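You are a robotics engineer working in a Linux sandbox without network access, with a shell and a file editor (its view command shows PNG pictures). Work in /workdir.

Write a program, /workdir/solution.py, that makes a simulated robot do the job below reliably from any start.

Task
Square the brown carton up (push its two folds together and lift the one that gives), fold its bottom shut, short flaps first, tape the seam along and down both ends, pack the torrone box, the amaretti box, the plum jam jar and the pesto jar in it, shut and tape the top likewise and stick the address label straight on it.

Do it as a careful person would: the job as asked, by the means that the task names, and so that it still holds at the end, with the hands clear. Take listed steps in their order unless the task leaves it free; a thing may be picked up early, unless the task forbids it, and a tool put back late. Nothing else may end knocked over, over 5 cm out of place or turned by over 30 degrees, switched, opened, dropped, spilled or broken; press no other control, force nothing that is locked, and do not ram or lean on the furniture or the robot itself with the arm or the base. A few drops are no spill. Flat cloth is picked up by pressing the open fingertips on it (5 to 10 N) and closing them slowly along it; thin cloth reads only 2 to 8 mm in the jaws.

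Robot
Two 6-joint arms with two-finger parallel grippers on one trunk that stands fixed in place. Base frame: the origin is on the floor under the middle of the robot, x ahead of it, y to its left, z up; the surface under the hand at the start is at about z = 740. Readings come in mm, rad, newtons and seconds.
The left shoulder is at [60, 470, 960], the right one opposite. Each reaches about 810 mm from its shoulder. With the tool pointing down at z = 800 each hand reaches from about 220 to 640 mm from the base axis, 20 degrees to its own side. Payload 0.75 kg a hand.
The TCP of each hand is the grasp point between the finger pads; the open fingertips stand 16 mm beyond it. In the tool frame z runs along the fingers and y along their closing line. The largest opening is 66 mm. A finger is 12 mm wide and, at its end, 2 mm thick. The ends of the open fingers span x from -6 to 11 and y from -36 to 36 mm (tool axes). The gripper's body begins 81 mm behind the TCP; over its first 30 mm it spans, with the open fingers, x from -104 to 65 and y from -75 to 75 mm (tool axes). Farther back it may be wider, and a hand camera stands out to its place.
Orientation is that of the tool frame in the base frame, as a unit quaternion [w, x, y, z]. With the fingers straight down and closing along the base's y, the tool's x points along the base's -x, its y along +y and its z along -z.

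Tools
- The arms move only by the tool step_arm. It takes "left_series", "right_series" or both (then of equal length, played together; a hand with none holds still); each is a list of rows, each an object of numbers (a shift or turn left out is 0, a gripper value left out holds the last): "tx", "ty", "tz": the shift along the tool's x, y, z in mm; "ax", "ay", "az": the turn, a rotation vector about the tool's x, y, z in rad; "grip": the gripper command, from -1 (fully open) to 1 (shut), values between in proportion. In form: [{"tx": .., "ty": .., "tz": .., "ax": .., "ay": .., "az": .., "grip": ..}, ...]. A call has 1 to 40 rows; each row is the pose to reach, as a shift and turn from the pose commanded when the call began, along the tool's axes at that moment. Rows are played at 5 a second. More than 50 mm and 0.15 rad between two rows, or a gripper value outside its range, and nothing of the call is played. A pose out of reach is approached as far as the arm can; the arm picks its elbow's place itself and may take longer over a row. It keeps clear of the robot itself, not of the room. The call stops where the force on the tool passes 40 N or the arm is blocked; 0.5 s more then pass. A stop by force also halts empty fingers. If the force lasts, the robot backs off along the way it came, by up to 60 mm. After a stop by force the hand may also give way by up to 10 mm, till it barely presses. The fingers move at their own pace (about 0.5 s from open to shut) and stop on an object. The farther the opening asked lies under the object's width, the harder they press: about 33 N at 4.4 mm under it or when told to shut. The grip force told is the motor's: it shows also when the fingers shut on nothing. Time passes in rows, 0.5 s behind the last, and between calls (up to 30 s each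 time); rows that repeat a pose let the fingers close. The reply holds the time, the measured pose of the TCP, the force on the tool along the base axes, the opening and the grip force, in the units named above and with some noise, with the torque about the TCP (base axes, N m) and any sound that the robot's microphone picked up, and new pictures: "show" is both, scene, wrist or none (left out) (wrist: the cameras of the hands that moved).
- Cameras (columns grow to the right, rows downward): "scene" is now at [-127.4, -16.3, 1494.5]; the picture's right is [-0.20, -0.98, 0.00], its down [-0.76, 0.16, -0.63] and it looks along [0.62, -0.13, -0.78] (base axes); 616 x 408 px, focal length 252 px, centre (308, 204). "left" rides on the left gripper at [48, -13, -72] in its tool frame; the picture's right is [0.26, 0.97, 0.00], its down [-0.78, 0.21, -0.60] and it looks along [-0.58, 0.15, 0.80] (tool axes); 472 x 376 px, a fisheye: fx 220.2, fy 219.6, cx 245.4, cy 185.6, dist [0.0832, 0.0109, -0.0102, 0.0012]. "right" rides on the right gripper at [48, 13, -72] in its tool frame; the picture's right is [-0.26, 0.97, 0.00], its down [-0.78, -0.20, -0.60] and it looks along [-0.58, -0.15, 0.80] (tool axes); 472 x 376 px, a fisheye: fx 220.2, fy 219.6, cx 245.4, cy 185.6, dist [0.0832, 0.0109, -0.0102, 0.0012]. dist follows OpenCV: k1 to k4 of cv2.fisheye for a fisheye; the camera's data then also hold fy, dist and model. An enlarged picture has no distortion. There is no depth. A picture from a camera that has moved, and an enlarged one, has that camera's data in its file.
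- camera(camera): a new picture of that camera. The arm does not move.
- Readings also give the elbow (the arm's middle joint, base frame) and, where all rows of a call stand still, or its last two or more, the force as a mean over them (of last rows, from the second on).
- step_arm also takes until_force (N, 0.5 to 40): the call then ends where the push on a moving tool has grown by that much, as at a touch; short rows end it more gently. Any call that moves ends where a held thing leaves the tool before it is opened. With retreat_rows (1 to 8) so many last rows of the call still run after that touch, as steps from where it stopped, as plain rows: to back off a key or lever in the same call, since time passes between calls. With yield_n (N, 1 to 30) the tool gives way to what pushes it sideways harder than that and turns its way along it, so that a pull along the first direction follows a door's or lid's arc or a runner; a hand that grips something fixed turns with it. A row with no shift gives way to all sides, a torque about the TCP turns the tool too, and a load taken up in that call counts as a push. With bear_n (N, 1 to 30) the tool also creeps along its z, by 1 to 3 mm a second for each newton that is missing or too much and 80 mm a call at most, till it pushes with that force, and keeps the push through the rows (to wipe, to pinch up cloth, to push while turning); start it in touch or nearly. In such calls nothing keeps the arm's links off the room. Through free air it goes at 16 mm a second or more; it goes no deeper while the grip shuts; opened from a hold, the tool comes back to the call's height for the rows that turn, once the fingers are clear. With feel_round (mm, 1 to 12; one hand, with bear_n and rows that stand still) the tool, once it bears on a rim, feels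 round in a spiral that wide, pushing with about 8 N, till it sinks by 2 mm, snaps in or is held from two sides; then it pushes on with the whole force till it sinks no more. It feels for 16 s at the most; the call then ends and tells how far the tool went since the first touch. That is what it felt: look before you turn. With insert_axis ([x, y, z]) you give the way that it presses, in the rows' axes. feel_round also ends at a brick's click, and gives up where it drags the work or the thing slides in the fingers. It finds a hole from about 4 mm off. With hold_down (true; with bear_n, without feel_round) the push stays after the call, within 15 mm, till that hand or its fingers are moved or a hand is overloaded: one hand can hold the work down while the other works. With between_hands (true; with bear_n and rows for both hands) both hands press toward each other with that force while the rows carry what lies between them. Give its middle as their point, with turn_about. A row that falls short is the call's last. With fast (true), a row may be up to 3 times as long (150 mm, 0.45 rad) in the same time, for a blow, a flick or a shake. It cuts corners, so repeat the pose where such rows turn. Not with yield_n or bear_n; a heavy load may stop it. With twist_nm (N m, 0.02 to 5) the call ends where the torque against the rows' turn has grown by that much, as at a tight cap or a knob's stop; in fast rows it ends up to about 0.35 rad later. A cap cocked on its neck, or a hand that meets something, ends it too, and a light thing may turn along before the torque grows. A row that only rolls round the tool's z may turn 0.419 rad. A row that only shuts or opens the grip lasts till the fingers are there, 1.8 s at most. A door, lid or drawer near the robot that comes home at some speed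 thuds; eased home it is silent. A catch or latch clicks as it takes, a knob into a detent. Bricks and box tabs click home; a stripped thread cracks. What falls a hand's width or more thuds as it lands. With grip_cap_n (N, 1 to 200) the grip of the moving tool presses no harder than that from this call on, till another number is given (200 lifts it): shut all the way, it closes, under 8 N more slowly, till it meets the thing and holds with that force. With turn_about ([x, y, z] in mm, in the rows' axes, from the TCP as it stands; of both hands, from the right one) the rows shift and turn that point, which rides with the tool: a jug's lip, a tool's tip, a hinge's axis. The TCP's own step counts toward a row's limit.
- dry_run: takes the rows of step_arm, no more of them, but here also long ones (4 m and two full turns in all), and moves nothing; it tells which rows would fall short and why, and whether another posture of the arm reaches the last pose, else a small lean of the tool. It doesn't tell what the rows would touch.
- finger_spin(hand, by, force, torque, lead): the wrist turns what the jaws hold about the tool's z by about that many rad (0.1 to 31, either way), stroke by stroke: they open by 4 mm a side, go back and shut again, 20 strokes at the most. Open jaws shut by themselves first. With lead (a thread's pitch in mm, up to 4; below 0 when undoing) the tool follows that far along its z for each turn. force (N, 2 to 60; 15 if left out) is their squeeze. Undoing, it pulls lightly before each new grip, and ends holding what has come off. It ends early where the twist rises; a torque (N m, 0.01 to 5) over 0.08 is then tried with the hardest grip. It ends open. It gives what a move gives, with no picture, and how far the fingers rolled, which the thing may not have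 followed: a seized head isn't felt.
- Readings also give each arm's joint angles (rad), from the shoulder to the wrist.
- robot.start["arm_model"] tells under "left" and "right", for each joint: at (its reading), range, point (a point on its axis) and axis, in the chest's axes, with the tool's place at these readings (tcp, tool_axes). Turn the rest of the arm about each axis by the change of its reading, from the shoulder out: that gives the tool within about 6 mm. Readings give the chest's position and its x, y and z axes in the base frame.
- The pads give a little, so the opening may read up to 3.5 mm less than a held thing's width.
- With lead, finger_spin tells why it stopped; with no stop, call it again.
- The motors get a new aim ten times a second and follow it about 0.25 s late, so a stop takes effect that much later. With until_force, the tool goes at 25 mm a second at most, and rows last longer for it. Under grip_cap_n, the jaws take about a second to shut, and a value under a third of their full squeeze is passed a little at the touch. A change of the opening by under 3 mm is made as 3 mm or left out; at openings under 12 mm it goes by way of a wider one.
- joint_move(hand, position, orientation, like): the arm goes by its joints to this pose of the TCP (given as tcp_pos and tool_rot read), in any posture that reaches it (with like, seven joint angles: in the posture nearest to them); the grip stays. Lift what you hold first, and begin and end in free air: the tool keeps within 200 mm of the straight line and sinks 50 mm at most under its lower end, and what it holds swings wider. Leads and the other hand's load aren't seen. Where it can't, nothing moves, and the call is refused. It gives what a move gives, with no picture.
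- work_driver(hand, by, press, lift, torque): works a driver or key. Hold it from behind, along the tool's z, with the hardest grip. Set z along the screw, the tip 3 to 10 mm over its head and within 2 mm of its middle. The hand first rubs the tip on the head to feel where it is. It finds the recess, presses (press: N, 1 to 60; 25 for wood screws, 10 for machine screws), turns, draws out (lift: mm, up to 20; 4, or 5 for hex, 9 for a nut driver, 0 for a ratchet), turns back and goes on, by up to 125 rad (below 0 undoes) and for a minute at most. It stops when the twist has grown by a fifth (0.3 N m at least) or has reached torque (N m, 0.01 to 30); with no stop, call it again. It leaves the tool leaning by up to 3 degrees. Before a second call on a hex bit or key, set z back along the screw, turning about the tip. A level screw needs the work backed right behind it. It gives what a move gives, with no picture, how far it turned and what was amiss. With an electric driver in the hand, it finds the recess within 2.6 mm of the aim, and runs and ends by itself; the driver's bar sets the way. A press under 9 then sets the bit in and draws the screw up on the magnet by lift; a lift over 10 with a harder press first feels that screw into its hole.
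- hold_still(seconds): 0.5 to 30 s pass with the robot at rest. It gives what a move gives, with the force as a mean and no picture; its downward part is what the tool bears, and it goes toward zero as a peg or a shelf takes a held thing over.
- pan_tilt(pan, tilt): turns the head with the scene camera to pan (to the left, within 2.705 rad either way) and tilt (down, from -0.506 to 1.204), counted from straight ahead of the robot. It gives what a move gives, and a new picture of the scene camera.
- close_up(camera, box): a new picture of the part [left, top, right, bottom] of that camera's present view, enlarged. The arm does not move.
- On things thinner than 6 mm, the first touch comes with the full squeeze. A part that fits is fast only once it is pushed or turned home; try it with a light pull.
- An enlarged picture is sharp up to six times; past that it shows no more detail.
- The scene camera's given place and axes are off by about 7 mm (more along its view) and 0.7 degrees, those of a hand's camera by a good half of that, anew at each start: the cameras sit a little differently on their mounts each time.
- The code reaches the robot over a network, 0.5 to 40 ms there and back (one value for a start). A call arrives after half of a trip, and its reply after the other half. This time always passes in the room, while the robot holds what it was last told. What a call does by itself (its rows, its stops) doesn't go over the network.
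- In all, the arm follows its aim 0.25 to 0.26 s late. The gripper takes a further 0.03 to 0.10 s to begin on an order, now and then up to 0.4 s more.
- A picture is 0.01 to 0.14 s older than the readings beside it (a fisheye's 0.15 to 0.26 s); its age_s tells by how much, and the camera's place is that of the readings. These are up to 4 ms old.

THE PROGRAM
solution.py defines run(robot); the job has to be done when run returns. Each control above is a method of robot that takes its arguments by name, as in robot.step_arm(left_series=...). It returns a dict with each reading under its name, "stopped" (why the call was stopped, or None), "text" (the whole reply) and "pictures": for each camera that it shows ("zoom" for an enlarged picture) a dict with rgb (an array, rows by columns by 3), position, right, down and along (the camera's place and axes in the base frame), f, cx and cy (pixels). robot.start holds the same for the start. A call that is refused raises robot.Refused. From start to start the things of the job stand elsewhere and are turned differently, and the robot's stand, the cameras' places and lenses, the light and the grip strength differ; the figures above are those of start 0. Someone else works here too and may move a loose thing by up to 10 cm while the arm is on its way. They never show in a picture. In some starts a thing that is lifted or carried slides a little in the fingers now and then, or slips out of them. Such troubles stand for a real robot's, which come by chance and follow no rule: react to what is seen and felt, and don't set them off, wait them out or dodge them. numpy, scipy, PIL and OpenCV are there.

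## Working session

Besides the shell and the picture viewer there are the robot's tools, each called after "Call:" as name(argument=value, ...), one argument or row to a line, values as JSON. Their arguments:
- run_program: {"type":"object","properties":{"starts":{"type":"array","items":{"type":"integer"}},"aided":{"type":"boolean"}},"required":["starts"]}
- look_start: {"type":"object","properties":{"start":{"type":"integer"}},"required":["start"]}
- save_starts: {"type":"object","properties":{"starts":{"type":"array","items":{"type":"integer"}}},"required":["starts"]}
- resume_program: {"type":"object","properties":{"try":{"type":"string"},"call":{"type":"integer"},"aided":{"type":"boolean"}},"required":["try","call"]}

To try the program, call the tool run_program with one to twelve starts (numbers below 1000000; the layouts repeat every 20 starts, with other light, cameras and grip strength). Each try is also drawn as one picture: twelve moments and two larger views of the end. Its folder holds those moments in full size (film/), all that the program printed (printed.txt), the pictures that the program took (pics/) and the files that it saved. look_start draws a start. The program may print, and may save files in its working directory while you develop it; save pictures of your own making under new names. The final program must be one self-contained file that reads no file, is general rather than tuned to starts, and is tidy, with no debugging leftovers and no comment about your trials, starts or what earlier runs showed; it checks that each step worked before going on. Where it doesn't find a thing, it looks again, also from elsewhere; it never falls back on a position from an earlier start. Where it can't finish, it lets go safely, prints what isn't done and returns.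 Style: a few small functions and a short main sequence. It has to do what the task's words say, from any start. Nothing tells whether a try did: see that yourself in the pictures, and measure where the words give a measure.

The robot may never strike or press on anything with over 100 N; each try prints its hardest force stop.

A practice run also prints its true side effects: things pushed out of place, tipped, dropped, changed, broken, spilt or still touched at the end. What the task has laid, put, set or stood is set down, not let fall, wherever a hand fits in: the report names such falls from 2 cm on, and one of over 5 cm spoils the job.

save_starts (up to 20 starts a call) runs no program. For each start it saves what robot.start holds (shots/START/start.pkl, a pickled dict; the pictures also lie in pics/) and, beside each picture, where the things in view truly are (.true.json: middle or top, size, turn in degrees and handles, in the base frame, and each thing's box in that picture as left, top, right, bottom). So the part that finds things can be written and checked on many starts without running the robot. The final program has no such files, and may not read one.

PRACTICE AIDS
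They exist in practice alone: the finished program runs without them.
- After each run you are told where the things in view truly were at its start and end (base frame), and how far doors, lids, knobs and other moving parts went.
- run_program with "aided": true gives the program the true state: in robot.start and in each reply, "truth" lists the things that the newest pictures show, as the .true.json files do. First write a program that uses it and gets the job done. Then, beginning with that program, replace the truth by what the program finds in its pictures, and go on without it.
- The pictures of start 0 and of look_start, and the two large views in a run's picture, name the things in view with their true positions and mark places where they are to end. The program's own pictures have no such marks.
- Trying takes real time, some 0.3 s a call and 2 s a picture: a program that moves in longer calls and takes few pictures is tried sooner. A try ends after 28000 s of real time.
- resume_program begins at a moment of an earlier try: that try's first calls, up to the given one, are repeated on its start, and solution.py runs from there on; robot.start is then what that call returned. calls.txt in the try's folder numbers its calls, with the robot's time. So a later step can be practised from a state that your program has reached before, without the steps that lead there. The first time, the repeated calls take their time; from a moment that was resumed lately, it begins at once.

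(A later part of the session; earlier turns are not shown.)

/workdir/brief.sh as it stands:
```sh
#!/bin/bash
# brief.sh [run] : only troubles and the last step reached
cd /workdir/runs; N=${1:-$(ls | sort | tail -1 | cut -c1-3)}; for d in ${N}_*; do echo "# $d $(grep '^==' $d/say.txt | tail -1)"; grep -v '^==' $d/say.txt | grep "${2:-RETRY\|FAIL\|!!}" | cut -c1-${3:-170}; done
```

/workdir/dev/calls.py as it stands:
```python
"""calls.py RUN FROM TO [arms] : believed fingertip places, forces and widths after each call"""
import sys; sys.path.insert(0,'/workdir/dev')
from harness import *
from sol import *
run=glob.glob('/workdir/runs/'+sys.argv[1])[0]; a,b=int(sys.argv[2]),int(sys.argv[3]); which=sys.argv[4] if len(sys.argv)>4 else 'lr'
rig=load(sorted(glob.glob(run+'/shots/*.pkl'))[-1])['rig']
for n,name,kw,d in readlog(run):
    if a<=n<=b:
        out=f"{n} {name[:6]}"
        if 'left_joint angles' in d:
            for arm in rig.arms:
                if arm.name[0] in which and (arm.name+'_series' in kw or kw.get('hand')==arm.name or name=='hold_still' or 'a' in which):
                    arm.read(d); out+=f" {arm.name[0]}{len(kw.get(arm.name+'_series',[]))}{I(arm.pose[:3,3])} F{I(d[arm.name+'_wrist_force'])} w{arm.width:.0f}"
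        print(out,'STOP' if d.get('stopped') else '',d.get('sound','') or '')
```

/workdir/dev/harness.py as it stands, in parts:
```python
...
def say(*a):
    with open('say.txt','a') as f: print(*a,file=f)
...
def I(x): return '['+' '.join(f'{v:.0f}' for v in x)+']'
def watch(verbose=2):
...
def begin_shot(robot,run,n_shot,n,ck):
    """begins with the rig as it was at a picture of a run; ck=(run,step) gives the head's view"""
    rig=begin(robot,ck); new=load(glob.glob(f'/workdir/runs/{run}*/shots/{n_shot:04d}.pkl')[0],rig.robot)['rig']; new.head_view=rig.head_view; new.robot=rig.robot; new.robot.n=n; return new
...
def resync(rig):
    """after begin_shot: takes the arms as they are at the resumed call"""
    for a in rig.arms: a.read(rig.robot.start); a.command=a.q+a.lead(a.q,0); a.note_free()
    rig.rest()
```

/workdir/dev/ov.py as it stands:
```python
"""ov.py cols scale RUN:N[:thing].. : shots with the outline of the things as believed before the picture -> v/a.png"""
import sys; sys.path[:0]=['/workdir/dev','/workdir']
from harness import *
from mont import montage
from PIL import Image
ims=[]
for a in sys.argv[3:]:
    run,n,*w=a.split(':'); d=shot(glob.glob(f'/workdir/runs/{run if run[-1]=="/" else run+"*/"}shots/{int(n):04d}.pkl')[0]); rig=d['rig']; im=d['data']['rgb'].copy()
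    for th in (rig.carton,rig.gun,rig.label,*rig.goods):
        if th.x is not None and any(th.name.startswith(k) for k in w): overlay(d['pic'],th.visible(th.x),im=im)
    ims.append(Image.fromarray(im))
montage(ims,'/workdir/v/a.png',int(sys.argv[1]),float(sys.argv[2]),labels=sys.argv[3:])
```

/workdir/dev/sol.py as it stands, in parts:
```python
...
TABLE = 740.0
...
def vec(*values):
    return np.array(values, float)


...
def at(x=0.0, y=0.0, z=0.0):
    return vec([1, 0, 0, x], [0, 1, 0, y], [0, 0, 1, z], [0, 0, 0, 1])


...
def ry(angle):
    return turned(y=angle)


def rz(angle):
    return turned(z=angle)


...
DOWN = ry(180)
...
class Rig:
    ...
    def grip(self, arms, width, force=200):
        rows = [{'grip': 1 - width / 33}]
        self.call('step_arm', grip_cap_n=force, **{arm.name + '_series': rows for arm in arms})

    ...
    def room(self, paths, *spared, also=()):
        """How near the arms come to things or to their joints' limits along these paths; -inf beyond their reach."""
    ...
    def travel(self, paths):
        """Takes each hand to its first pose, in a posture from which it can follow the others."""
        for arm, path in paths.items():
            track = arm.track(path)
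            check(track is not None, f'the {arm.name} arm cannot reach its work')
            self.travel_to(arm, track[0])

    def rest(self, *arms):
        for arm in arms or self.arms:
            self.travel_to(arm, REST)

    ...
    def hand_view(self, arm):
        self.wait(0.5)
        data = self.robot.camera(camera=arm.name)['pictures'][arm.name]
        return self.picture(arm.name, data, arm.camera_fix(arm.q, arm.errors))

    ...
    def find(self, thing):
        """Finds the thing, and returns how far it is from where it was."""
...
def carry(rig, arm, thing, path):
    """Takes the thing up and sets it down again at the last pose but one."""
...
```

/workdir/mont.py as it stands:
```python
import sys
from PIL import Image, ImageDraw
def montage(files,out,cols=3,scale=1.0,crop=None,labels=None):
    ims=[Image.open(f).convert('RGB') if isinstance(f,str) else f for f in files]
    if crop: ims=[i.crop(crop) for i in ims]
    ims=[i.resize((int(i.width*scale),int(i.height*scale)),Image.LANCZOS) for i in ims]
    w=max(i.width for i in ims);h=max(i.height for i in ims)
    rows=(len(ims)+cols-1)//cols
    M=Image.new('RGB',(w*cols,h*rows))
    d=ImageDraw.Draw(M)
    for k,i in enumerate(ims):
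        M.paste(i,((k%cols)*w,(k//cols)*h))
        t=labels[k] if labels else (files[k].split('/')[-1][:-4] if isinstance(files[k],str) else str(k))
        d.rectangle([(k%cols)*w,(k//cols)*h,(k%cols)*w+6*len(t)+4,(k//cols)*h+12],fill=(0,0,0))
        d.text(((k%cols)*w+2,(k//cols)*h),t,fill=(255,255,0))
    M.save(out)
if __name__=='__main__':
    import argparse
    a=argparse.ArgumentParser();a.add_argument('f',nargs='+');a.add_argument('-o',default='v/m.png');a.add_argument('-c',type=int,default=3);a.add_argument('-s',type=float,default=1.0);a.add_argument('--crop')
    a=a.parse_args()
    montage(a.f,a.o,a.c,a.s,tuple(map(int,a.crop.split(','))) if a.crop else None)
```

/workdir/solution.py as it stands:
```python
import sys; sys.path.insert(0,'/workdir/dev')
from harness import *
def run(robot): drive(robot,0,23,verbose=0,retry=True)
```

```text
truly, parts that move: brown carton left bottom flap turns from 90 (shut) to 0 (open) degrees: 0 at the start, 0 to 159 on the way, 89.8 at the end; brown carton front bottom flap turns from 90 (shut) to 0 (open) degrees: 0 at the start, -1.1 to 90.5 on the way, 90.1 at the end; brown carton left wall turns from 90 (shut) to 0 (open) degrees: 2 at the start, 2 to 135 on the way, 87.6 at the end; brown carton back bottom flap turns from 90 (shut) to 0 (open) degrees: 0 at the start, -1.2 to 90.6 on the way, 90 at the end; brown carton left top flap turns from 90 (shut) to 0 (open) degrees: 0 at the start, -126.2 to 0 on the way, -72.4 at the end; brown carton back wall turns from 90 (shut) to 0 (open) degrees: 178 at the start, 45 to 178 on the way, 92.4 at the end; brown carton front top flap turns from 90 (shut) to 0 (open) degrees: 0 at the start, -104.9 to 0.9 on the way, -62.3 at the end; brown carton back top flap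 turns from 90 (shut) to 0 (open) degrees: 0 at the start, -106.1 to 3 on the way, -62.5 at the end

start 247: the program ran to its end; ended at 1276 s after 910 calls; force stops 0; side effects: none; picture: runs/104_start247/film.png
truly, at the start (base frame, mm): brown carton middle [445.0, -120.0, 742.0], turned -90.0 degrees; torrone box middle [485.0, 195.0, 755.0], turned 174.0 degrees; brown carton inside top [395.0, -120.0, 823.0], turned -90.0 degrees; amaretti box middle [493.0, 90.0, 758.0], turned -89.0 degrees; plum jam jar middle [405.0, 52.0, 770.0], turned 144.0 degrees; pesto jar middle [337.0, 182.0, 770.0], turned -23.0 degrees; address label middle [605.0, 90.0, 815.0], turned -90.0 degrees; brown carton back bottom flap middle [349.0, -280.0, 751.0], turned to 0.0 degrees (shut 90.0, open 0.0); brown carton front bottom flap middle [349.0, -120.0, 742.0], turned to 0.0 degrees (shut 90.0, open 0.0); brown carton back wall middle [445.0, -280.0, 751.0], turned to 178.0 degrees (shut 90.0, open 0.0); brown carton left bottom flap middle [353.0, -85.0, 748.0], turned to 0.0 degrees (shut 90.0, open 0.0); brown carton left wall middle [445.0, -85.0, 748.0], turned to 2.0 degrees (shut 90.0, open 0.0); brown carton back top flap middle [541.0, -280.0, 751.0], turned to 0.0 degrees (shut 90.0, open 0.0); brown carton front top flap middle [541.0, -120.0, 742.0], turned to 0.0 degrees (shut 90.0, open 0.0); brown carton left top flap middle [537.0, -85.0, 748.0], turned to 0.0 degrees (shut 90.0, open 0.0); label feeder middle [631.0, 90.0, 777.0], turned -90.0 degrees
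truly, at the end (base frame, mm): brown carton middle [434.0, -157.0, 797.0], turned -57.0 degrees; address label middle [403.0, -186.0, 855.0], turned -148.0 degrees; brown carton right top flap middle [406.0, -269.0, 848.0], turned to 92.2 degrees (shut 90.0, open 0.0); red tape gun middle [467.0, -497.0, 769.0], turned 8.0 degrees; brown carton right wall middle [429.0, -303.0, 797.0], turned to 87.7 degrees (shut 90.0, open 0.0); brown carton back top flap middle [334.0, -229.0, 853.0], turned to 90.2 degrees (shut 90.0, open 0.0); brown carton back wall middle [299.0, -251.0, 797.0], turned to 92.3 degrees (shut 90.0, open 0.0); brown carton front top flap middle [399.0, -179.0, 853.0], turned to 90.3 degrees (shut 90.0, open 0.0); brown carton left top flap middle [327.0, -139.0, 849.0], turned to 90.0 degrees (shut 90.0, open 0.0); brown carton left wall middle [303.0, -106.0, 797.0], turned to 87.7 degrees (shut 90.0, open 0.0)
truly, parts that move: brown carton back bottom flap turns from 90 (shut) to 0 (open) degrees: 0 at the start, -0.2 to 90.6 on the way, 90 at the end; brown carton front bottom flap turns from 90 (shut) to 0 (open) degrees: 0 at the start, -0.1 to 90.5 on the way, 90 at the end; brown carton back wall turns from 90 (shut) to 0 (open) degrees: 178 at the start, 45 to 178 on the way, 92.3 at the end; brown carton left bottom flap turns from 90 (shut) to 0 (open) degrees: 0 at the start, 0 to 160.9 on the way, 89.7 at the end; brown carton left wall turns from 90 (shut) to 0 (open) degrees: 2 at the start, 2 to 135 on the way, 87.7 at the end; brown carton back top flap turns from 90 (shut) to 0 (open) degrees: 0 at the start, -106.7 to 90.3 on the way, 90.2 at the end; brown carton front top flap turns from 90 (shut) to 0 (open) degrees: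 0 at the start, -106.2 to 90.3 on the way, 90.3 at the end; brown carton left top flap turns from 90 (shut) to 0 (open) degrees: 0 at the start, -107 to 143.7 on the way, 90 at the end

start 248: the program ran to its end; ended at 1288 s after 915 calls; force stops 0; side effects: none; picture: runs/104_start248/film.png
truly, at the start (base frame, mm): brown carton middle [345.0, -170.0, 742.0], turned -90.0 degrees; torrone box middle [272.0, 0.0, 755.0], turned -12.0 degrees; brown carton inside top [295.0, -170.0, 823.0], turned -90.0 degrees; amaretti box middle [393.0, 40.0, 758.0], turned -89.0 degrees; plum jam jar middle [376.0, 163.0, 770.0], turned -15.0 degrees; pesto jar middle [238.0, 108.0, 770.0], turned -164.0 degrees; address label middle [505.0, 40.0, 815.0], turned -90.0 degrees; label feeder middle [531.0, 40.0, 777.0], turned -90.0 degrees; brown carton left wall middle [345.0, -135.0, 748.0], turned to 2.0 degrees (shut 90.0, open 0.0); brown carton left bottom flap middle [253.0, -135.0, 748.0], turned to 0.0 degrees (shut 90.0, open 0.0); brown carton front bottom flap middle [249.0, -170.0, 742.0], turned to 0.0 degrees (shut 90.0, open 0.0); brown carton left top flap middle [437.0, -135.0, 748.0], turned to 0.0 degrees (shut 90.0, open 0.0); brown carton front top flap middle [441.0, -170.0, 742.0], turned to 0.0 degrees (shut 90.0, open 0.0); brown carton back wall middle [345.0, -330.0, 751.0], turned to 178.0 degrees (shut 90.0, open 0.0); brown carton back bottom flap middle [249.0, -330.0, 751.0], turned to 0.0 degrees (shut 90.0, open 0.0); brown carton back top flap middle [441.0, -330.0, 751.0], turned to 0.0 degrees (shut 90.0, open 0.0)
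truly, at the end (base frame, mm): brown carton middle [408.0, -145.0, 797.0], turned -57.0 degrees; address label middle [377.0, -172.0, 855.0], turned -148.0 degrees; red tape gun middle [366.0, -543.0, 769.0], turned 10.0 degrees; brown carton right top flap middle [381.0, -257.0, 848.0], turned to 92.3 degrees (shut 90.0, open 0.0); brown carton right wall middle [404.0, -290.0, 797.0], turned to 87.6 degrees (shut 90.0, open 0.0); brown carton back top flap middle [308.0, -217.0, 853.0], turned to 90.2 degrees (shut 90.0, open 0.0); brown carton front top flap middle [374.0, -167.0, 853.0], turned to 90.3 degrees (shut 90.0, open 0.0); brown carton back wall middle [274.0, -239.0, 797.0], turned to 92.4 degrees (shut 90.0, open 0.0); brown carton left top flap middle [301.0, -127.0, 849.0], turned to 90.0 degrees (shut 90.0, open 0.0)
truly, parts that move: brown carton left wall turns from 90 (shut) to 0 (open) degrees: 2 at the start, 2 to 135 on the way, 87.6 at the end; brown carton left bottom flap turns from 90 (shut) to 0 (open) degrees: 0 at the start, 0 to 165.1 on the way, 89.7 at the end; brown carton front bottom flap turns from 90 (shut) to 0 (open) degrees: 0 at the start, 0 to 90.5 on the way, 90 at the end; brown carton left top flap turns from 90 (shut) to 0 (open) degrees: 0 at the start, -110.5 to 143.8 on the way, 90 at the end; brown carton front top flap turns from 90 (shut) to 0 (open) degrees: 0 at the start, -106.2 to 90.3 on the way, 90.3 at the end; brown carton back wall turns from 90 (shut) to 0 (open) degrees: 178 at the start, 45 to 178 on the way, 92.4 at the end; brown carton back bottom flap turns from 90 (shut) to 0 (open) degrees: 0 at the start, 0 to 90.5 on the way, 90 at the end; brown carton back top flap turns from 90 (shut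) to 0 (open) degrees: 0 at the start, -103.6 to 90.3 on the way, 90.2 at the end

start 249: the program ran to its end; ended at 1309 s after 945 calls; force stops 0; side effects: none; picture: runs/104_start249/film.png
truly, at the start (base frame, mm): torrone box middle [362.0, 163.0, 755.0], turned -100.0 degrees; brown carton inside top [409.0, -54.0, 823.0], turned -91.0 degrees; amaretti box middle [469.0, 149.0, 758.0], turned -90.0 degrees; plum jam jar middle [280.0, 98.0, 770.0], turned 72.0 degrees; pesto jar middle [276.0, 253.0, 770.0], turned -102.0 degrees; address label middle [601.0, 145.0, 815.0], turned -63.0 degrees; brown carton left bottom flap middle [367.0, -18.0, 748.0], turned to 0.0 degrees (shut 90.0, open 0.0); brown carton front bottom flap middle [362.0, -53.0, 742.0], turned to 0.0 degrees (shut 90.0, open 0.0); brown carton back bottom flap middle [360.0, -213.0, 751.0], turned to 0.0 degrees (shut 90.0, open 0.0); brown carton left wall middle [459.0, -20.0, 748.0], turned to 2.0 degrees (shut 90.0, open 0.0); brown carton back wall middle [456.0, -215.0, 751.0], turned to 178.0 degrees (shut 90.0, open 0.0); label feeder middle [624.0, 157.0, 777.0], turned -63.0 degrees; brown carton left top flap middle [552.0, -21.0, 748.0], turned to 0.0 degrees (shut 90.0, open 0.0); brown carton front top flap middle [555.0, -57.0, 742.0], turned to 0.0 degrees (shut 90.0, open 0.0); brown carton back top flap middle [552.0, -217.0, 751.0], turned to 0.0 degrees (shut 90.0, open 0.0)
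truly, at the end (base frame, mm): brown carton middle [407.0, -154.0, 797.0], turned -58.0 degrees; address label middle [374.0, -181.0, 855.0], turned -148.0 degrees; brown carton right top flap middle [379.0, -265.0, 848.0], turned to 92.2 degrees (shut 90.0, open 0.0); red tape gun middle [446.0, -488.0, 769.0], turned 31.0 degrees; brown carton right wall middle [402.0, -299.0, 797.0], turned to 87.7 degrees (shut 90.0, open 0.0); brown carton back top flap middle [306.0, -225.0, 853.0], turned to 90.1 degrees (shut 90.0, open 0.0); brown carton front top flap middle [373.0, -176.0, 853.0], turned to 90.3 degrees (shut 90.0, open 0.0); brown carton back wall middle [272.0, -246.0, 797.0], turned to 92.3 degrees (shut 90.0, open 0.0); brown carton left top flap middle [300.0, -135.0, 849.0], turned to 90.0 degrees (shut 90.0, open 0.0)
truly, parts that move: brown carton left bottom flap turns from 90 (shut) to 0 (open) degrees: 0 at the start, 0 to 161.2 on the way, 89.7 at the end; brown carton front bottom flap turns from 90 (shut) to 0 (open) degrees: 0 at the start, 0 to 90.5 on the way, 90 at the end; brown carton back bottom flap turns from 90 (shut) to 0 (open) degrees: 0 at the start, 0 to 90.6 on the way, 90 at the end; brown carton left wall turns from 90 (shut) to 0 (open) degrees: 2 at the start, 2 to 135 on the way, 87.7 at the end; brown carton back wall turns from 90 (shut) to 0 (open) degrees: 178 at the start, 45 to 178 on the way, 92.3 at the end; brown carton left top flap turns from 90 (shut) to 0 (open) degrees: 0 at the start, -109.3 to 143.6 on the way, 90 at the end; brown carton front top flap turns from 90 (shut) to 0 (open) degrees: 0 at the start, -105.5 to 90.3 on the way, 90.3 at the end; brown carton back top flap turns from 90 (shut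) to 0 (open) degrees: 0 at the start, -103.6 to 90.4 on the way, 90.1 at the end

start 250: the program ran to its end; ended at 1313 s after 923 calls; force stops 0; side effects: none; picture: runs/104_start250/film.png
truly, at the start (base frame, mm): brown carton middle [345.0, -155.0, 742.0], turned -71.0 degrees; torrone box middle [410.0, 77.0, 755.0], turned -87.0 degrees; brown carton inside top [298.0, -171.0, 823.0], turned -71.0 degrees; amaretti box middle [430.0, 256.0, 758.0], turned 142.0 degrees; plum jam jar middle [287.0, 43.0, 770.0], turned -85.0 degrees; pesto jar middle [267.0, 129.0, 770.0], turned -108.0 degrees; address label middle [580.0, 117.0, 815.0], turned -76.0 degrees; brown carton left wall middle [334.0, -122.0, 748.0], turned to 2.0 degrees (shut 90.0, open 0.0); brown carton left bottom flap middle [246.0, -151.0, 748.0], turned to 0.0 degrees (shut 90.0, open 0.0); brown carton left top flap middle [421.0, -92.0, 748.0], turned to 0.0 degrees (shut 90.0, open 0.0); brown carton front bottom flap middle [253.0, -185.0, 742.0], turned to 0.0 degrees (shut 90.0, open 0.0); brown carton front top flap middle [436.0, -124.0, 742.0], turned to 0.0 degrees (shut 90.0, open 0.0); brown carton back wall middle [396.0, -306.0, 751.0], turned to 178.0 degrees (shut 90.0, open 0.0); brown carton back bottom flap middle [304.0, -337.0, 751.0], turned to 0.0 degrees (shut 90.0, open 0.0); brown carton back top flap middle [487.0, -276.0, 751.0], turned to 0.0 degrees (shut 90.0, open 0.0); label feeder middle [606.0, 123.0, 777.0], turned -76.0 degrees
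truly, at the end (base frame, mm): brown carton middle [407.0, -153.0, 797.0], turned -56.0 degrees; address label middle [374.0, -177.0, 855.0], turned -146.0 degrees; brown carton right top flap middle [381.0, -265.0, 848.0], turned to 92.2 degrees (shut 90.0, open 0.0); red tape gun middle [459.0, -511.0, 769.0], turned 16.0 degrees; brown carton right wall middle [405.0, -298.0, 797.0], turned to 87.7 degrees (shut 90.0, open 0.0); brown carton back top flap middle [308.0, -226.0, 853.0], turned to 90.2 degrees (shut 90.0, open 0.0); brown carton front top flap middle [373.0, -175.0, 853.0], turned to 90.3 degrees (shut 90.0, open 0.0); brown carton back wall middle [274.0, -249.0, 797.0], turned to 92.3 degrees (shut 90.0, open 0.0); brown carton left top flap middle [299.0, -136.0, 849.0], turned to 90.0 degrees (shut 90.0, open 0.0)
truly, parts that move: brown carton left wall turns from 90 (shut) to 0 (open) degrees: 2 at the start, 2 to 135 on the way, 87.7 at the end; brown carton left bottom flap turns from 90 (shut) to 0 (open) degrees: 0 at the start, 0 to 159.8 on the way, 89.7 at the end; brown carton left top flap turns from 90 (shut) to 0 (open) degrees: 0 at the start, -109.8 to 143.6 on the way, 90 at the end; brown carton front bottom flap turns from 90 (shut) to 0 (open) degrees: 0 at the start, 0 to 90.5 on the way, 90 at the end; brown carton front top flap turns from 90 (shut) to 0 (open) degrees: 0 at the start, -104.5 to 90.3 on the way, 90.3 at the end; brown carton back wall turns from 90 (shut) to 0 (open) degrees: 178 at the start, 45 to 178 on the way, 92.3 at the end; brown carton back bottom flap turns from 90 (shut) to 0 (open) degrees: 0 at the start, 0 to 90.6 on the way, 90 at the end; brown carton back top flap turns from 90 (shut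) to 0 (open) degrees: 0 at the start, -103.5 to 90.4 on the way, 90.2 at the end

start 251: the program ran to its end; ended at 1284 s after 914 calls; force stops 0; side effects: none; picture: runs/104_start251/film.png
truly, at the start (base frame, mm): brown carton middle [328.0, -267.0, 742.0], turned -74.0 degrees; torrone box middle [367.0, -11.0, 755.0], turned -99.0 degrees; brown carton inside top [280.0, -280.0, 823.0], turned -74.0 degrees; amaretti box middle [261.0, 157.0, 758.0], turned 171.0 degrees; plum jam jar middle [226.0, -59.0, 770.0], turned -86.0 degrees; pesto jar middle [222.0, 56.0, 770.0], turned -177.0 degrees; address label middle [500.0, 86.0, 815.0], turned -103.0 degrees; label feeder middle [526.0, 80.0, 777.0], turned -103.0 degrees; brown carton back wall middle [372.0, -420.0, 751.0], turned to 178.0 degrees (shut 90.0, open 0.0); brown carton back bottom flap middle [279.0, -447.0, 751.0], turned to 0.0 degrees (shut 90.0, open 0.0); brown carton back top flap middle [464.0, -394.0, 751.0], turned to 0.0 degrees (shut 90.0, open 0.0); brown carton left wall middle [318.0, -233.0, 748.0], turned to 2.0 degrees (shut 90.0, open 0.0); brown carton front bottom flap middle [235.0, -293.0, 742.0], turned to 0.0 degrees (shut 90.0, open 0.0); brown carton front top flap middle [421.0, -240.0, 742.0], turned to 0.0 degrees (shut 90.0, open 0.0); brown carton left bottom flap middle [229.0, -258.0, 748.0], turned to 0.0 degrees (shut 90.0, open 0.0); brown carton left top flap middle [407.0, -208.0, 748.0], turned to 0.0 degrees (shut 90.0, open 0.0)
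truly, at the end (base frame, mm): brown carton middle [406.0, -153.0, 797.0], turned -57.0 degrees; address label middle [378.0, -179.0, 855.0], turned -147.0 degrees; brown carton right top flap middle [380.0, -264.0, 848.0], turned to 92.3 degrees (shut 90.0, open 0.0); brown carton right wall middle [403.0, -298.0, 797.0], turned to 87.9 degrees (shut 90.0, open 0.0); red tape gun middle [405.0, -612.0, 769.0], turned 5.0 degrees; brown carton back top flap middle [307.0, -225.0, 853.0], turned to 90.3 degrees (shut 90.0, open 0.0); brown carton front top flap middle [372.0, -175.0, 853.0], turned to 90.3 degrees (shut 90.0, open 0.0); brown carton back wall middle [272.0, -247.0, 797.0], turned to 92.1 degrees (shut 90.0, open 0.0); leaflet middle [711.0, -356.0, 873.0], turned -92.0 degrees; brown carton left top flap middle [299.0, -135.0, 849.0], turned to 90.0 degrees (shut 90.0, open 0.0)
truly, parts that move: brown carton back wall turns from 90 (shut) to 0 (open) degrees: 178 at the start, 45 to 178 on the way, 92.1 at the end; brown carton back bottom flap turns from 90 (shut) to 0 (open) degrees: 0 at the start, -1.1 to 90.7 on the way, 90 at the end; brown carton back top flap turns from 90 (shut) to 0 (open) degrees: 0 at the start, -103.3 to 90.4 on the way, 90.3 at the end; brown carton left wall turns from 90 (shut) to 0 (open) degrees: 2 at the start, 2 to 135 on the way, 87.9 at the end; brown carton front bottom flap turns from 90 (shut) to 0 (open) degrees: 0 at the start, -1.2 to 90.5 on the way, 90 at the end; brown carton front top flap turns from 90 (shut) to 0 (open) degrees: 0 at the start, -109.2 to 90.3 on the way, 90.3 at the end; brown carton left bottom flap turns from 90 (shut) to 0 (open) degrees: 0 at the start, 0 to 158.3 on the way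, 89.7 at the end; brown carton left top flap turns from 90 (shut) to 0 (open) degrees: 0 at the start, -107.6 to 143.8 on the way, 90 at the end
```

```bash
cd /workdir; ./brief.sh 104 "RETRY\|FAIL\|!!\|MISS" 190
```

```text
# 104_start240 == 23 call 994 t 1437 real 3062
  !! stopped 285 stopped in row 9 (right hand): the held thing left the tool; the comma
   RETRY 831 'a stretch of the tape is missing') tape_seam:2168 ct:132 check_tape:2113
# 104_start241 == 23 call 889 t 1270 real 2791
# 104_start242 == 23 call 942 t 1349 real 2869
   168 hand pesto j MISS 0.24 [228 72 0 0]  
   RETRY 168 'the pesto jar was moved') set_aside:1812 move_to:1740 carry:1704 take:1688 check_unmoved:1678
  !! stopped 305 stopped in row 11 (right hand): the held thing left the tool; the comm
   RETRY 318 'the carton was moved') stand_on_head:1506 roll_over:1488
# 104_start243 == 23 call 933 t 1321 real 2846
# 104_start244 == 23 call 939 t 1327 real 2851
   109 head pesto j MISS 0.10 [250 115 0 0]  
   598 hand amarett MISS 0.00 [303 485 94]  
   RETRY 598 'the amaretti box was moved') pack:1942 carry:1704 take:1688 check_unmoved:1678
   606 head amarett MISS 0.00 [293 529 82]  
# 104_start245 == 23 call 926 t 1315 real 2780
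   219 hand amarett MISS 0.16 [485 148 -80]  
   221 head amarett MISS 0.27 [475 143 -76]  
   RETRY 221 'the amaretti box is not where it was left') set_aside:1811 draw_out:1787 confirm:1728
   228 head amarett MISS 0.27 [475 143 -76]  
  !! stopped 304 stopped in row 11 (right hand): the held thing left the tool; the comm
# 104_start246 == 16 call 638 t 914 real 2012
  !! stopped 279 stopped in row 3 (right hand): the held thing left the tool; the comma
   284 head carton MISS 0.23 [376 -146 -0 6 -0 -0 -0 -0]  
  !! stopped 656 stopped in row 15 (left hand): the held thing left the tool; the comma
   RETRY 656 'a move was stopped (stopped in row 15 (left hand): the held thing left the tool; the comman pack:1942 carry:1708 reach:993 play:971 recover:985
   665 head pesto j MISS 0.08 [406 170 0 0]  
   666 head pesto j MISS 0.08 [340 165 0 0]  
   669 head pesto j MISS 0.08 [386 155 0 0]  
   670 head pesto j MISS 0.08 [345 155 0 0]  
   676 hand pesto j MISS 0.08 [646 200 315 90]  
   678 hand pesto j MISS 0.08 [645 200 315 90]  
   683 hand pesto j MISS 0.08 [511 495 180 90]  
   687 head pesto j MISS 0.00 [184 187 102 90]  
   RETRY 697 'the pesto jar is not in the fingers') pack:1939 set_aside:1808 stand_up:1827 move_to:1740 carry:1704 take:1692
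   RETRY 715 'the pesto jar is not in the fingers') pack:1939 set_aside:1808 stand_up:1827 move_to:1740 carry:1704 take:1692
   722 head carton MISS 0.03 [293 -58 9 93 -61 -64 -63 -73]  
   RETRY 733 'the pesto jar is not in the fingers') pack:1939 set_aside:1808 stand_up:1827 move_to:1740 carry:1704 take:1692
   RETRY 751 'the pesto jar is not in the fingers') pack:1939 set_aside:1808 stand_up:1827 move_to:1740 carry:1704 take:1692
FAIL 17 Trouble('the pesto jar is not in the fingers') call 757 @insist:2303 pack:1939 set_aside:1808 stand_up:1827 move_to:1740 carry:1704 take:1692 check:26
# 104_start247 == 23 call 910 t 1276 real 2766
  !! stopped 293 stopped in row 10 (right hand): the held thing left the tool; the comm
# 104_start248 == 23 call 915 t 1288 real 2818
# 104_start249 == 23 call 944 t 1309 real 2774
   RETRY 179 'the left arm cannot follow its path') set_aside:1812 move_to:1740 carry:1708 reach:993 play:965 plan:290
  !! stopped 322 stopped in row 9 (right hand): the held thing left the tool; the comma
  !! refused 883 joint_move it found no way there; nothing moved
# 104_start250 == 23 call 923 t 1313 real 2834
  !! stopped 391 stopped in row 12 (right hand): the held thing left the tool; the comm
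   RETRY 391 'a move was stopped (stopped in row 12 (right hand): the held thing left the tool; the comma tape_seam:2136 take_gun:2040 play:971 recover:985
# 104_start251 == 23 call 914 t 1284 real 2772
   RETRY 141 'the amaretti box was moved') set_aside:1812 move_to:1740 carry:1704 take:1688 check_unmoved:1678
  !! stopped 300 stopped in row 9 (right hand): the held thing left the tool; the comma
```

```bash
cd /workdir; python3 dev/calls.py 104_start246 652 660 l;  python3 dev/calls.py 104_start246 688 722 l | grep -v "close_\|camera" | head -40; ls runs/104_start246/shots | tail -n 26 | tr '\n' ' '; python3 dev/ov.py 4 0.7 104_start246:663:carton 104_start246:664 104_start246:676 104_start246:683 104_start246:687:pesto 104_start246:688:pesto 104_start246:704:carton 104_start246:722:carton
```

```text
652 step_a l1[575 351 757] F[11 -2 -3] w64  
653 step_a l1[577 350 760] F[10 -1 -3] w64  
654 step_a l1[578 350 761] F[11 -2 1] w53  
655 step_a l10[574 351 929] F[0 -0 -6] w53  
656 step_a l19[334 99 934] F[-0 0 -2] w48 STOP 
657 step_a l1[334 99 934] F[0 1 -1] w56  
658 step_a l8[334 100 1061] F[-7 8 -5] w56  
659 step_a  
660 step_a  
690 step_a l1[389 478 1020] F[5 -0 2] w66  
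691 joint_ l0[357 221 838] F[1 2 3] w65  
692 step_a l3[356 217 799] F[2 2 3] w66  
693 step_a l1[354 217 797] F[3 2 4] w65  
694 step_a l3[350 212 764] F[2 1 4] w66  
695 step_a l1[349 212 761] F[-1 1 3] w66  
696 step_a l1[353 218 761] F[-2 1 -0] w66  
697 step_a l1[354 218 762] F[-1 1 0] w0  
698 step_a l1[354 218 762] F[-1 1 -1] w8  
699 step_a l9[355 218 892] F[1 -0 -3] w8  
700 step_a  
701 step_a  
702 joint_ l0[390 478 1021] F[-0 -1 -3] w8  
703 joint_  
707 step_a l1[391 479 1025] F[2 -0 -1] w66  
708 joint_ l0[315 168 840] F[-6 8 2] w65  
709 step_a l3[313 164 799] F[-4 5 3] w66  
710 step_a l1[313 163 798] F[8 -2 -3] w65  
711 step_a l1[312 164 800] F[8 -4 -3] w66  
712 step_a l3[311 164 764] F[-5 6 4] w66  
713 step_a l1[312 163 764] F[-6 5 3] w66  
714 step_a l1[312 164 763] F[2 -0 -1] w66  
715 step_a l1[313 164 763] F[1 -1 -0] w0  
716 step_a l1[313 165 763] F[1 -1 -1] w8  
717 step_a l9[340 168 881] F[0 1 -4] w8  
718 step_a  
719 step_a  
720 joint_ l0[390 478 1021] F[7 0 2] w8  
721 joint_  
0667.pkl 0668.pkl 0669.pkl 0670.pkl 0671.pkl 0674.pkl 0676.pkl 0678.pkl 0681.pkl 0683.pkl 0685.pkl 0687.pkl 0688.pkl 0689.pkl 0704.pkl 0705.pkl 0706.pkl 0722.pkl 0723.pkl 0724.pkl 0725.pkl 0726.pkl 0740.pkl 0741.pkl 0742.pkl 0758.pkl 
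```

```bash
cd /workdir; ls runs/104_start246/shots | tail -n 32 | head -n 8| tr '\n' ' '; python3 dev/ov.py 4 0.7 104_start246:663:carton 104_start246:665 104_start246:674 104_start246:681 104_start246:687 104_start246:689 104_start246:704:carton 104_start246:722:carton
```

```text
0645.pkl 0650.pkl 0663.pkl 0664.pkl 0665.pkl 0666.pkl 0667.pkl 0668.pkl 
```

View /workdir/v/a.png

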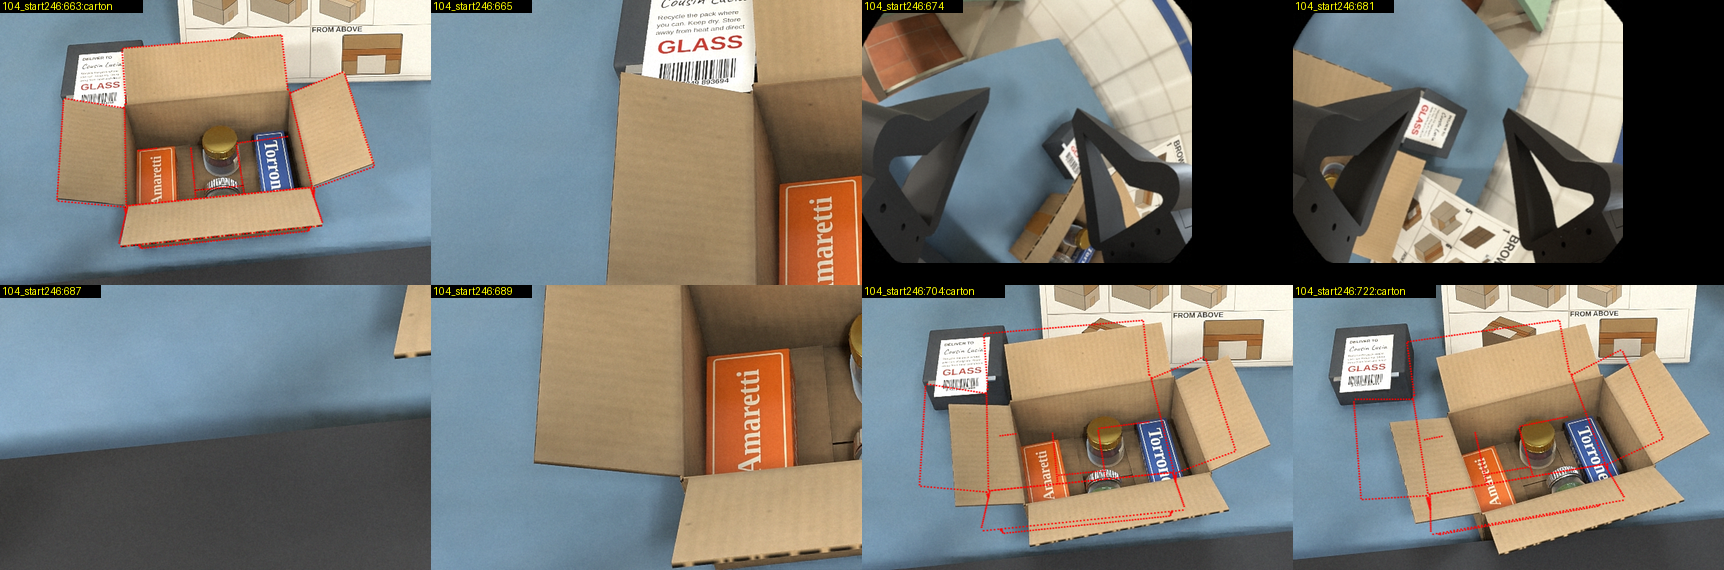

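```bash
cd /workdir; sed -n '/f0=sol.check_tape/,$p' dev/harness.py; grep -n "^6[5-6][0-9]\b" runs/104_start246/calls.txt | cut -c1-90 | sed -n 5,14p; sed -n '/^def hand_points/,/^class/p' src/p2.py; grep -n "def shift_carton" -A28 src/p7.py
```

```text
    f0=sol.check_tape
    def ct(rig):
        try: f0(rig)
        finally: say('   tape',rig.robot.n,I(100*np.max(CON,0)) if CON else ''); CON.clear()
    sol.check_tape=ct; wrap(sol,'check_label',lambda r,rig:say('   label',*LAST[0])); wrap(sol,'fit',lambda r,*a,**k:LAST.__setitem__(0,r))
    wrap(sol,'back_off',before=lambda rig:say('   RETRY',rig.robot.n,repr(sys.exc_info()[1])[8:100],' '.join(f'{f.name}:{f.lineno}' for f in traceback.extract_tb(sys.exc_info()[2])[1:-1])))
def drive(robot,first=0,last=99,ck=None,retry=False,verbose=2,setup=None,tag=None,at_shot=None):
    """runs the steps first..last of the job, from the checkpoint after step first-1 of run ck"""
    ck=ck and (ck,str(first-1 if tag is None else tag)); rig=begin_shot(robot,ck[0],*at_shot,ck) if at_shot else begin(robot,ck); watch(verbose); setup and setup(rig)
    for k,(name,step,*a) in list(enumerate(sol.job(rig)))[first:last+1]:
        try: sol.insist(rig,step,*a) if retry else step(rig,*a)
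        except Exception as e:
            say(f'FAIL {k} {repr(e)[:90]} call {rig.robot.n} @'+' '.join(f'{f.name}:{f.lineno}' for f in traceback.extract_tb(e.__traceback__)[1:])); rig.overview(); break
        if k in(8,15,17,20,22): peek(rig,f'after {k}',joints=True)
        mark(rig,str(k))
    return rig
def peek(rig,tag='',zoom=None,joints=False):
    """a picture, and what the truth says of the carton and where the hands are"""
    c=rig.carton; L=rig.robot
    rig.zoom(sol.corners(c.solid(c.x)) if zoom is None else sol.vec(zoom),60 if zoom is None else 70); T={k:L.T[k] for k in L.fresh}; d=L.last
    say(' *',L.n,tag,'C',I(T['C']['centre']+[T['C']['yaw']+90]) if 'C' in T else '',joints_of(T) if joints else '',*[f"{a.name[0]}{I(a.pose[:3,3])}F{I(d[a.name+'_wrist_force'])}" for a in rig.arms])
def gun_truth(g,pose):
    """the gun's true frame from the truth's two points; the turn about their line is taken from the pose"""
    from sol import vec,unit,axes,at,inv
    def fr(a,b): a=unit(a); b=unit(b-a*(a@b)); return axes(a,b,np.cross(a,b))
    c,h=vec(*g['centre']),vec(*g['handles'][0]); F=fr(c-h,pose[:3,1])@inv(fr(vec(93.4,17,0),vec(0,1,0))); F[:3,3]=c; return F@at(142,-51,0)
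def begin_shot(robot,run,n_shot,n,ck):
    """begins with the rig as it was at a picture of a run; ck=(run,step) gives the head's view"""
    rig=begin(robot,ck); new=load(glob.glob(f'/workdir/runs/{run}*/shots/{n_shot:04d}.pkl')[0],rig.robot)['rig']; new.head_view=rig.head_view; new.robot=rig.robot; new.robot.n=n; return new
def gunlook(rig,lid,tag='',wide=90):
    """where the roller is, truly and as read, in the lid's frame"""
    from sol import vec,inv,corners,apply,at,HANDLE,difference
    L=rig.robot; arm=rig.right; F=arm.pose@rig.gun.in_hand; rig.zoom(np.r_[apply(F,[(0,0,0),(-200,50,0)]),apply(lid,[(0,-118,-40),(0,118,-40)])],wide*.5); T={k:L.T[k] for k in L.fresh}
    G=at(*np.r_[getattr(rig,'gauge',vec(-4,-1))[:2],0]); d=lambda F:(lambda M:I([*M[:3,3],np.degrees(np.arcsin(-M[1,0])),np.degrees(np.arcsin(M[0,0]))]))(inv(lid)@F)
    t=T.get('red tape gun'); c=T.get('C'); ct=true_of(rig.carton,T) if c else None
    say(f' g{L.n} {tag} read',d(F),'true',d(G@gun_truth(t,F)) if t else '-','C',I(np.r_[apply(inv(lid)@G,[*ct[:2],0])[:2],ct[2]-sol.yaw_of(lid),c['centre'][2]]) if c else '-','F',I(inv(lid)[:3,:3]@L.last['right_wrist_force']),f'w{arm.width:.1f}',' '.join(w for w in joints_of(T).split() if w[0] in 'kf' and len(w)>3),[n for n in T if 'tape' in n and 'gun' not in n] or '')
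def resync(rig):
    """after begin_shot: takes the arms as they are at the resumed call"""
    for a in rig.arms: a.read(rig.robot.start); a.command=a.q+a.lead(a.q,0); a.note_free()
    rig.rest()
654:654 927.5 s step_arm
655:655 930.1 s step_arm
656:656 934.0 s step_arm
657:657 934.9 s step_arm
658:658 937.3 s step_arm
659:659 938.5 s step_arm
660:660 940.9 s step_arm
661:661 942.7 s joint_move
662:662 944.0 s joint_move
663:663 944.0 s close_up
def hand_points(width):
    """Points on the outside of the hand at this opening, from the fingertips."""
    fingers = [(x, side * (width / 2 + y), -back) for back in span(0, 86, 9) for side in (-1, 1)
               for x in (-5 - min(0.35 * back, 25), 5 + min(0.004 * back ** 2, 20))
               for y in (0.096 * back, 2 + min(0.42 * back, 25))]
    rail = grid((-21, 15), span(-76, 76, 19), (-116, -88))
    cameras = np.r_[grid((37, 57), (-23, 23), (-106, -86)), grid((-115, -89, -63), (-22, 0, 22), (-159, -135, -111))]
    return np.r_[fingers, rail, cameras, grid((-33, 27), (-28, 28), span(-236, -116, 24))]


def rows_from(origin, poses):
    moves = (difference(at(), inv(origin) @ pose) for pose in poses)
    return [dict(zip(('tx', 'ty', 'tz', 'ax', 'ay', 'az'), np.r_[shift, np.radians(turn)].tolist()))
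            for shift, turn in moves]


class Arm:
226:def shift_carton(rig, goal, slack=14):
227-    """Slides the standing carton to another place, held by two opposite edges or walls; if need be in stages."""
228-    carton = rig.carton
229-
230-    def ways(stage, hold):
231-        return rig.both(lambda side: [hold(carton.pose, side, 50, 60), hold(carton.pose, side),
232-                                      hold(stage, side), hold(stage, side, 50, 60)])
233-
234-    for _ in range(5):
235-        rig.find(carton)
236-        if near_enough(carton.pose, goal, slack, slack / 2.8):
237-            return
238-        spread = min(carton.x[4:]) < -20
239-        holds = [on_end_wall] if spread else [partial(astride_edge, carton, diagonal) for diagonal in (1, -1)]
240-        rig.grip(rig.arms, 32 if spread else 66)
241-        options = product((blend(carton.pose, goal, share) for share in (1, 0.5, 0.25)), holds)
242-        stage, hold = next((option for option in options if rig.room(ways(*option), carton) > -5), (None, None))
243-        check(hold, 'the hands cannot get hold of the carton')
244-        rig.travel(ways(stage, hold))
245-        if rig.find(carton) < 15:
246-            rig.reach(rig.both(lambda side: [hold(carton.pose, side, 25)]))
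247-            rig.play(rig.both(lambda side: [hold(carton.pose, side)]), speed=40, touch=True)
248-            haul(rig, hold, stage)
249-            rig.play(rig.both(lambda side: [hold(stage, side, 25), hold(stage, side, 50, 60)]), speed=90)
250-    raise Trouble('the carton does not slide into place')
251-
252-
253-def at_flap(carton, wall, angle, radius, off, turn):
254-    """A hand turned so, its tip this far off the outside of a flap; beside the edge of one that stands outward."""
```

```bash
cd /workdir; cat > dev/exp_in.py <<'E'
from harness import *
from sol import *
def run(robot):
    rig=begin_shot(robot,'104_start246',663,660,('104_start246','16')); watch(0); resync(rig)
    arm,carton,jar=rig.left,rig.carton,rig.goods[3]; rig.find(carton); rig.grip([arm],66)
    for turn,back in ((0,330),(180,330),(90,330),(0,290)):
        pose=carton.pose@rz(turn)@DOWN@at(z=-back)@ry(17)@at(-45,0,88)
        say(turn,back,I(pose[:3,3]),rig.room({arm:[pose]}))
        if rig.room({arm:[pose]})>10: rig.travel({arm:[pose]}); rig.hand_view(arm); say(rig.robot.n,rig.robot.T.get('pesto jar'))
    t=rig.robot.T['pesto jar']; jar.x=vec(*t['centre'][:2],0,90)
    hand=at(*t['centre'][:2],TABLE+26)@DOWN
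    carry(rig,arm,jar,[at(z=172)@hand,hand,at(z=40)@hand,at(z=40)@hand,hand,at(z=172)@hand]); rig.rest(); rig.find(carton)
E
printf "import sys; sys.path.insert(0,'/workdir/dev')\nfrom exp_in import run\n" > solution.py
```

```text
(no output)
```

Call:
resume_program(
  try="104_start246",
  call=660,
  aided=true,
)

```text
start 246: the program ran to its end; ended at 974 s after 28 calls; force stops 0; side effects: gift pesto was dropped, not set down; pesto jar was let fall 15 cm into its place; picture: runs/105_start246/film.png
truly, at the start (base frame, mm): brown carton middle [372.0, -134.0, 742.0], turned -99.0 degrees; torrone box middle [317.0, 86.0, 755.0], turned -98.0 degrees; brown carton inside top [323.0, -126.0, 823.0], turned -99.0 degrees; amaretti box middle [368.0, 255.0, 758.0], turned 61.0 degrees; plum jam jar middle [399.0, 83.0, 770.0], turned -1.0 degrees; pesto jar middle [232.0, 165.0, 770.0], turned -177.0 degrees; address label middle [506.0, 173.0, 815.0], turned -90.0 degrees; brown carton left bottom flap middle [286.0, -85.0, 748.0], turned to 0.0 degrees (shut 90.0, open 0.0); brown carton front bottom flap middle [277.0, -119.0, 742.0], turned to 0.0 degrees (shut 90.0, open 0.0); brown carton left wall middle [377.0, -99.0, 748.0], turned to 2.0 degrees (shut 90.0, open 0.0); brown carton back bottom flap middle [253.0, -277.0, 751.0], turned to 0.0 degrees (shut 90.0, open 0.0); brown carton left top flap middle [469.0, -113.0, 748.0], turned to 0.0 degrees (shut 90.0, open 0.0); brown carton back wall middle [348.0, -292.0, 751.0], turned to 178.0 degrees (shut 90.0, open 0.0); brown carton front top flap middle [467.0, -148.0, 742.0], turned to 0.0 degrees (shut 90.0, open 0.0); label feeder middle [532.0, 173.0,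 777.0], turned -90.0 degrees; brown carton back top flap middle [443.0, -306.0, 751.0], turned to 0.0 degrees (shut 90.0, open 0.0)
truly, at the end (base frame, mm): brown carton middle [423.0, 12.0, 797.0], turned -89.0 degrees; torrone box middle [345.0, -74.0, 762.0], turned -179.0 degrees; brown carton inside top [341.0, 11.0, 748.0], turned -89.0 degrees; amaretti box middle [339.0, 93.0, 765.0], turned 1.0 degrees; plum jam jar middle [385.0, 0.0, 774.0], turned -1.0 degrees; pesto jar middle [296.0, 0.0, 770.0], turned 95.0 degrees; address label middle [506.0, 173.0, 815.0], turned -90.0 degrees; red tape gun middle [474.0, -558.0, 769.0], turned 16.0 degrees; brown carton left top flap middle [338.0, 161.0, 867.0], turned to -64.0 degrees (shut 90.0, open 0.0); brown carton right top flap middle [345.0, -146.0, 866.0], turned to -65.9 degrees (shut 90.0, open 0.0); label feeder middle [532.0, 173.0, 777.0], turned -90.0 degrees; brown carton left wall middle [340.0, 124.0, 797.0], turned to 87.6 degrees (shut 90.0, open 0.0); brown carton right wall middle [342.0, -109.0, 797.0], turned to 87.6 degrees (shut 90.0, open 0.0); leaflet middle [625.0, -162.0, 873.0], turned -95.0 degrees
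truly, parts that move: brown carton left bottom flap turns from 90 (shut) to 0 (open) degrees: 0 at the start, 0 to 159 on the way, 89.9 at the end; brown carton front bottom flap turns from 90 (shut) to 0 (open) degrees: 0 at the start, -1.1 to 90.5 on the way, 90.2 at the end; brown carton left wall turns from 90 (shut) to 0 (open) degrees: 2 at the start, 2 to 135 on the way, 87.6 at the end; brown carton back bottom flap turns from 90 (shut) to 0 (open) degrees: 0 at the start, -1.2 to 90.6 on the way, 90 at the end; brown carton left top flap turns from 90 (shut) to 0 (open) degrees: 0 at the start, -107.4 to 0 on the way, -64 at the end; brown carton back wall turns from 90 (shut) to 0 (open) degrees: 178 at the start, 45 to 178 on the way, 92.4 at the end; brown carton front top flap turns from 90 (shut) to 0 (open) degrees: 0 at the start, -104.9 to 3.4 on the way, -61.9 at the end; brown carton back top flap turns from 90 (shut) to 0 (open) degrees: 0 at the start, -106.1 to 4.6 on the way, -63.2 at the end
```

```bash
cd /workdir; cat runs/105_start246/say.txt; python3 dev/calls.py 105_start246 672 690 l; ls runs/105_start246/shots; python3 dev/ov.py 3 1 $(ls runs/105_start246/shots | sed 's/.pkl//; s/^0*/105_start246:/')
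```

```text
0 330 [353 12 973] -inf
180 330 [319 11 973] 93.24889727188804
667 {'name': 'pesto jar', 'centre': [295.0, 3.0, 770.0], 'size': [54.0, 54.0, 60.0], 'yaw': 92.0, 'tilt': 94, 'foot_top_z': [730.0, 810.0]}
90 330 [336 29 973] 81.09250874081876
671 {'name': 'pesto jar', 'centre': [295.0, 3.0, 770.0], 'size': [54.0, 54.0, 60.0], 'yaw': 92.0, 'tilt': 94, 'foot_top_z': [730.0, 810.0]}
0 290 [353 12 933] -inf
672 step_a l1[336 28 973] F[7 -8 0] w66  
673 joint_ l0[295 3 938] F[-4 10 -3] w66  
674 step_a l10[294 2 801] F[1 -2 2] w66  
675 step_a l3[295 1 771] F[-0 -1 7] w66  
676 step_a l1[294 0 768] F[1 -3 10] w66  
677 step_a l1[293 1 767] F[-4 3 11] w66  
678 step_a l1[293 1 766] F[-1 1 11] w53  
679 step_a l3[298 8 796] F[-0 -0 -6] w53  
680 step_a l1[297 4 807] F[0 0 -6] w53  
681 step_a l1[296 3 807] F[6 -10 -4] w53  
682 step_a l1[294 3 806] F[3 -7 -2] w53  
683 step_a l2[294 3 774] F[0 -1 1] w53  
684 step_a l2[293 2 770] F[-4 6 6] w53  
685 step_a l1[294 1 770] F[-2 2 7] w64  
686 step_a l8[297 3 939] F[-0 0 -4] w64  
687 joint_ l0[390 478 1021] F[7 -1 3] w64  
688 close_  
0663.pkl
0667.pkl
0671.pkl
0688.pkl
```

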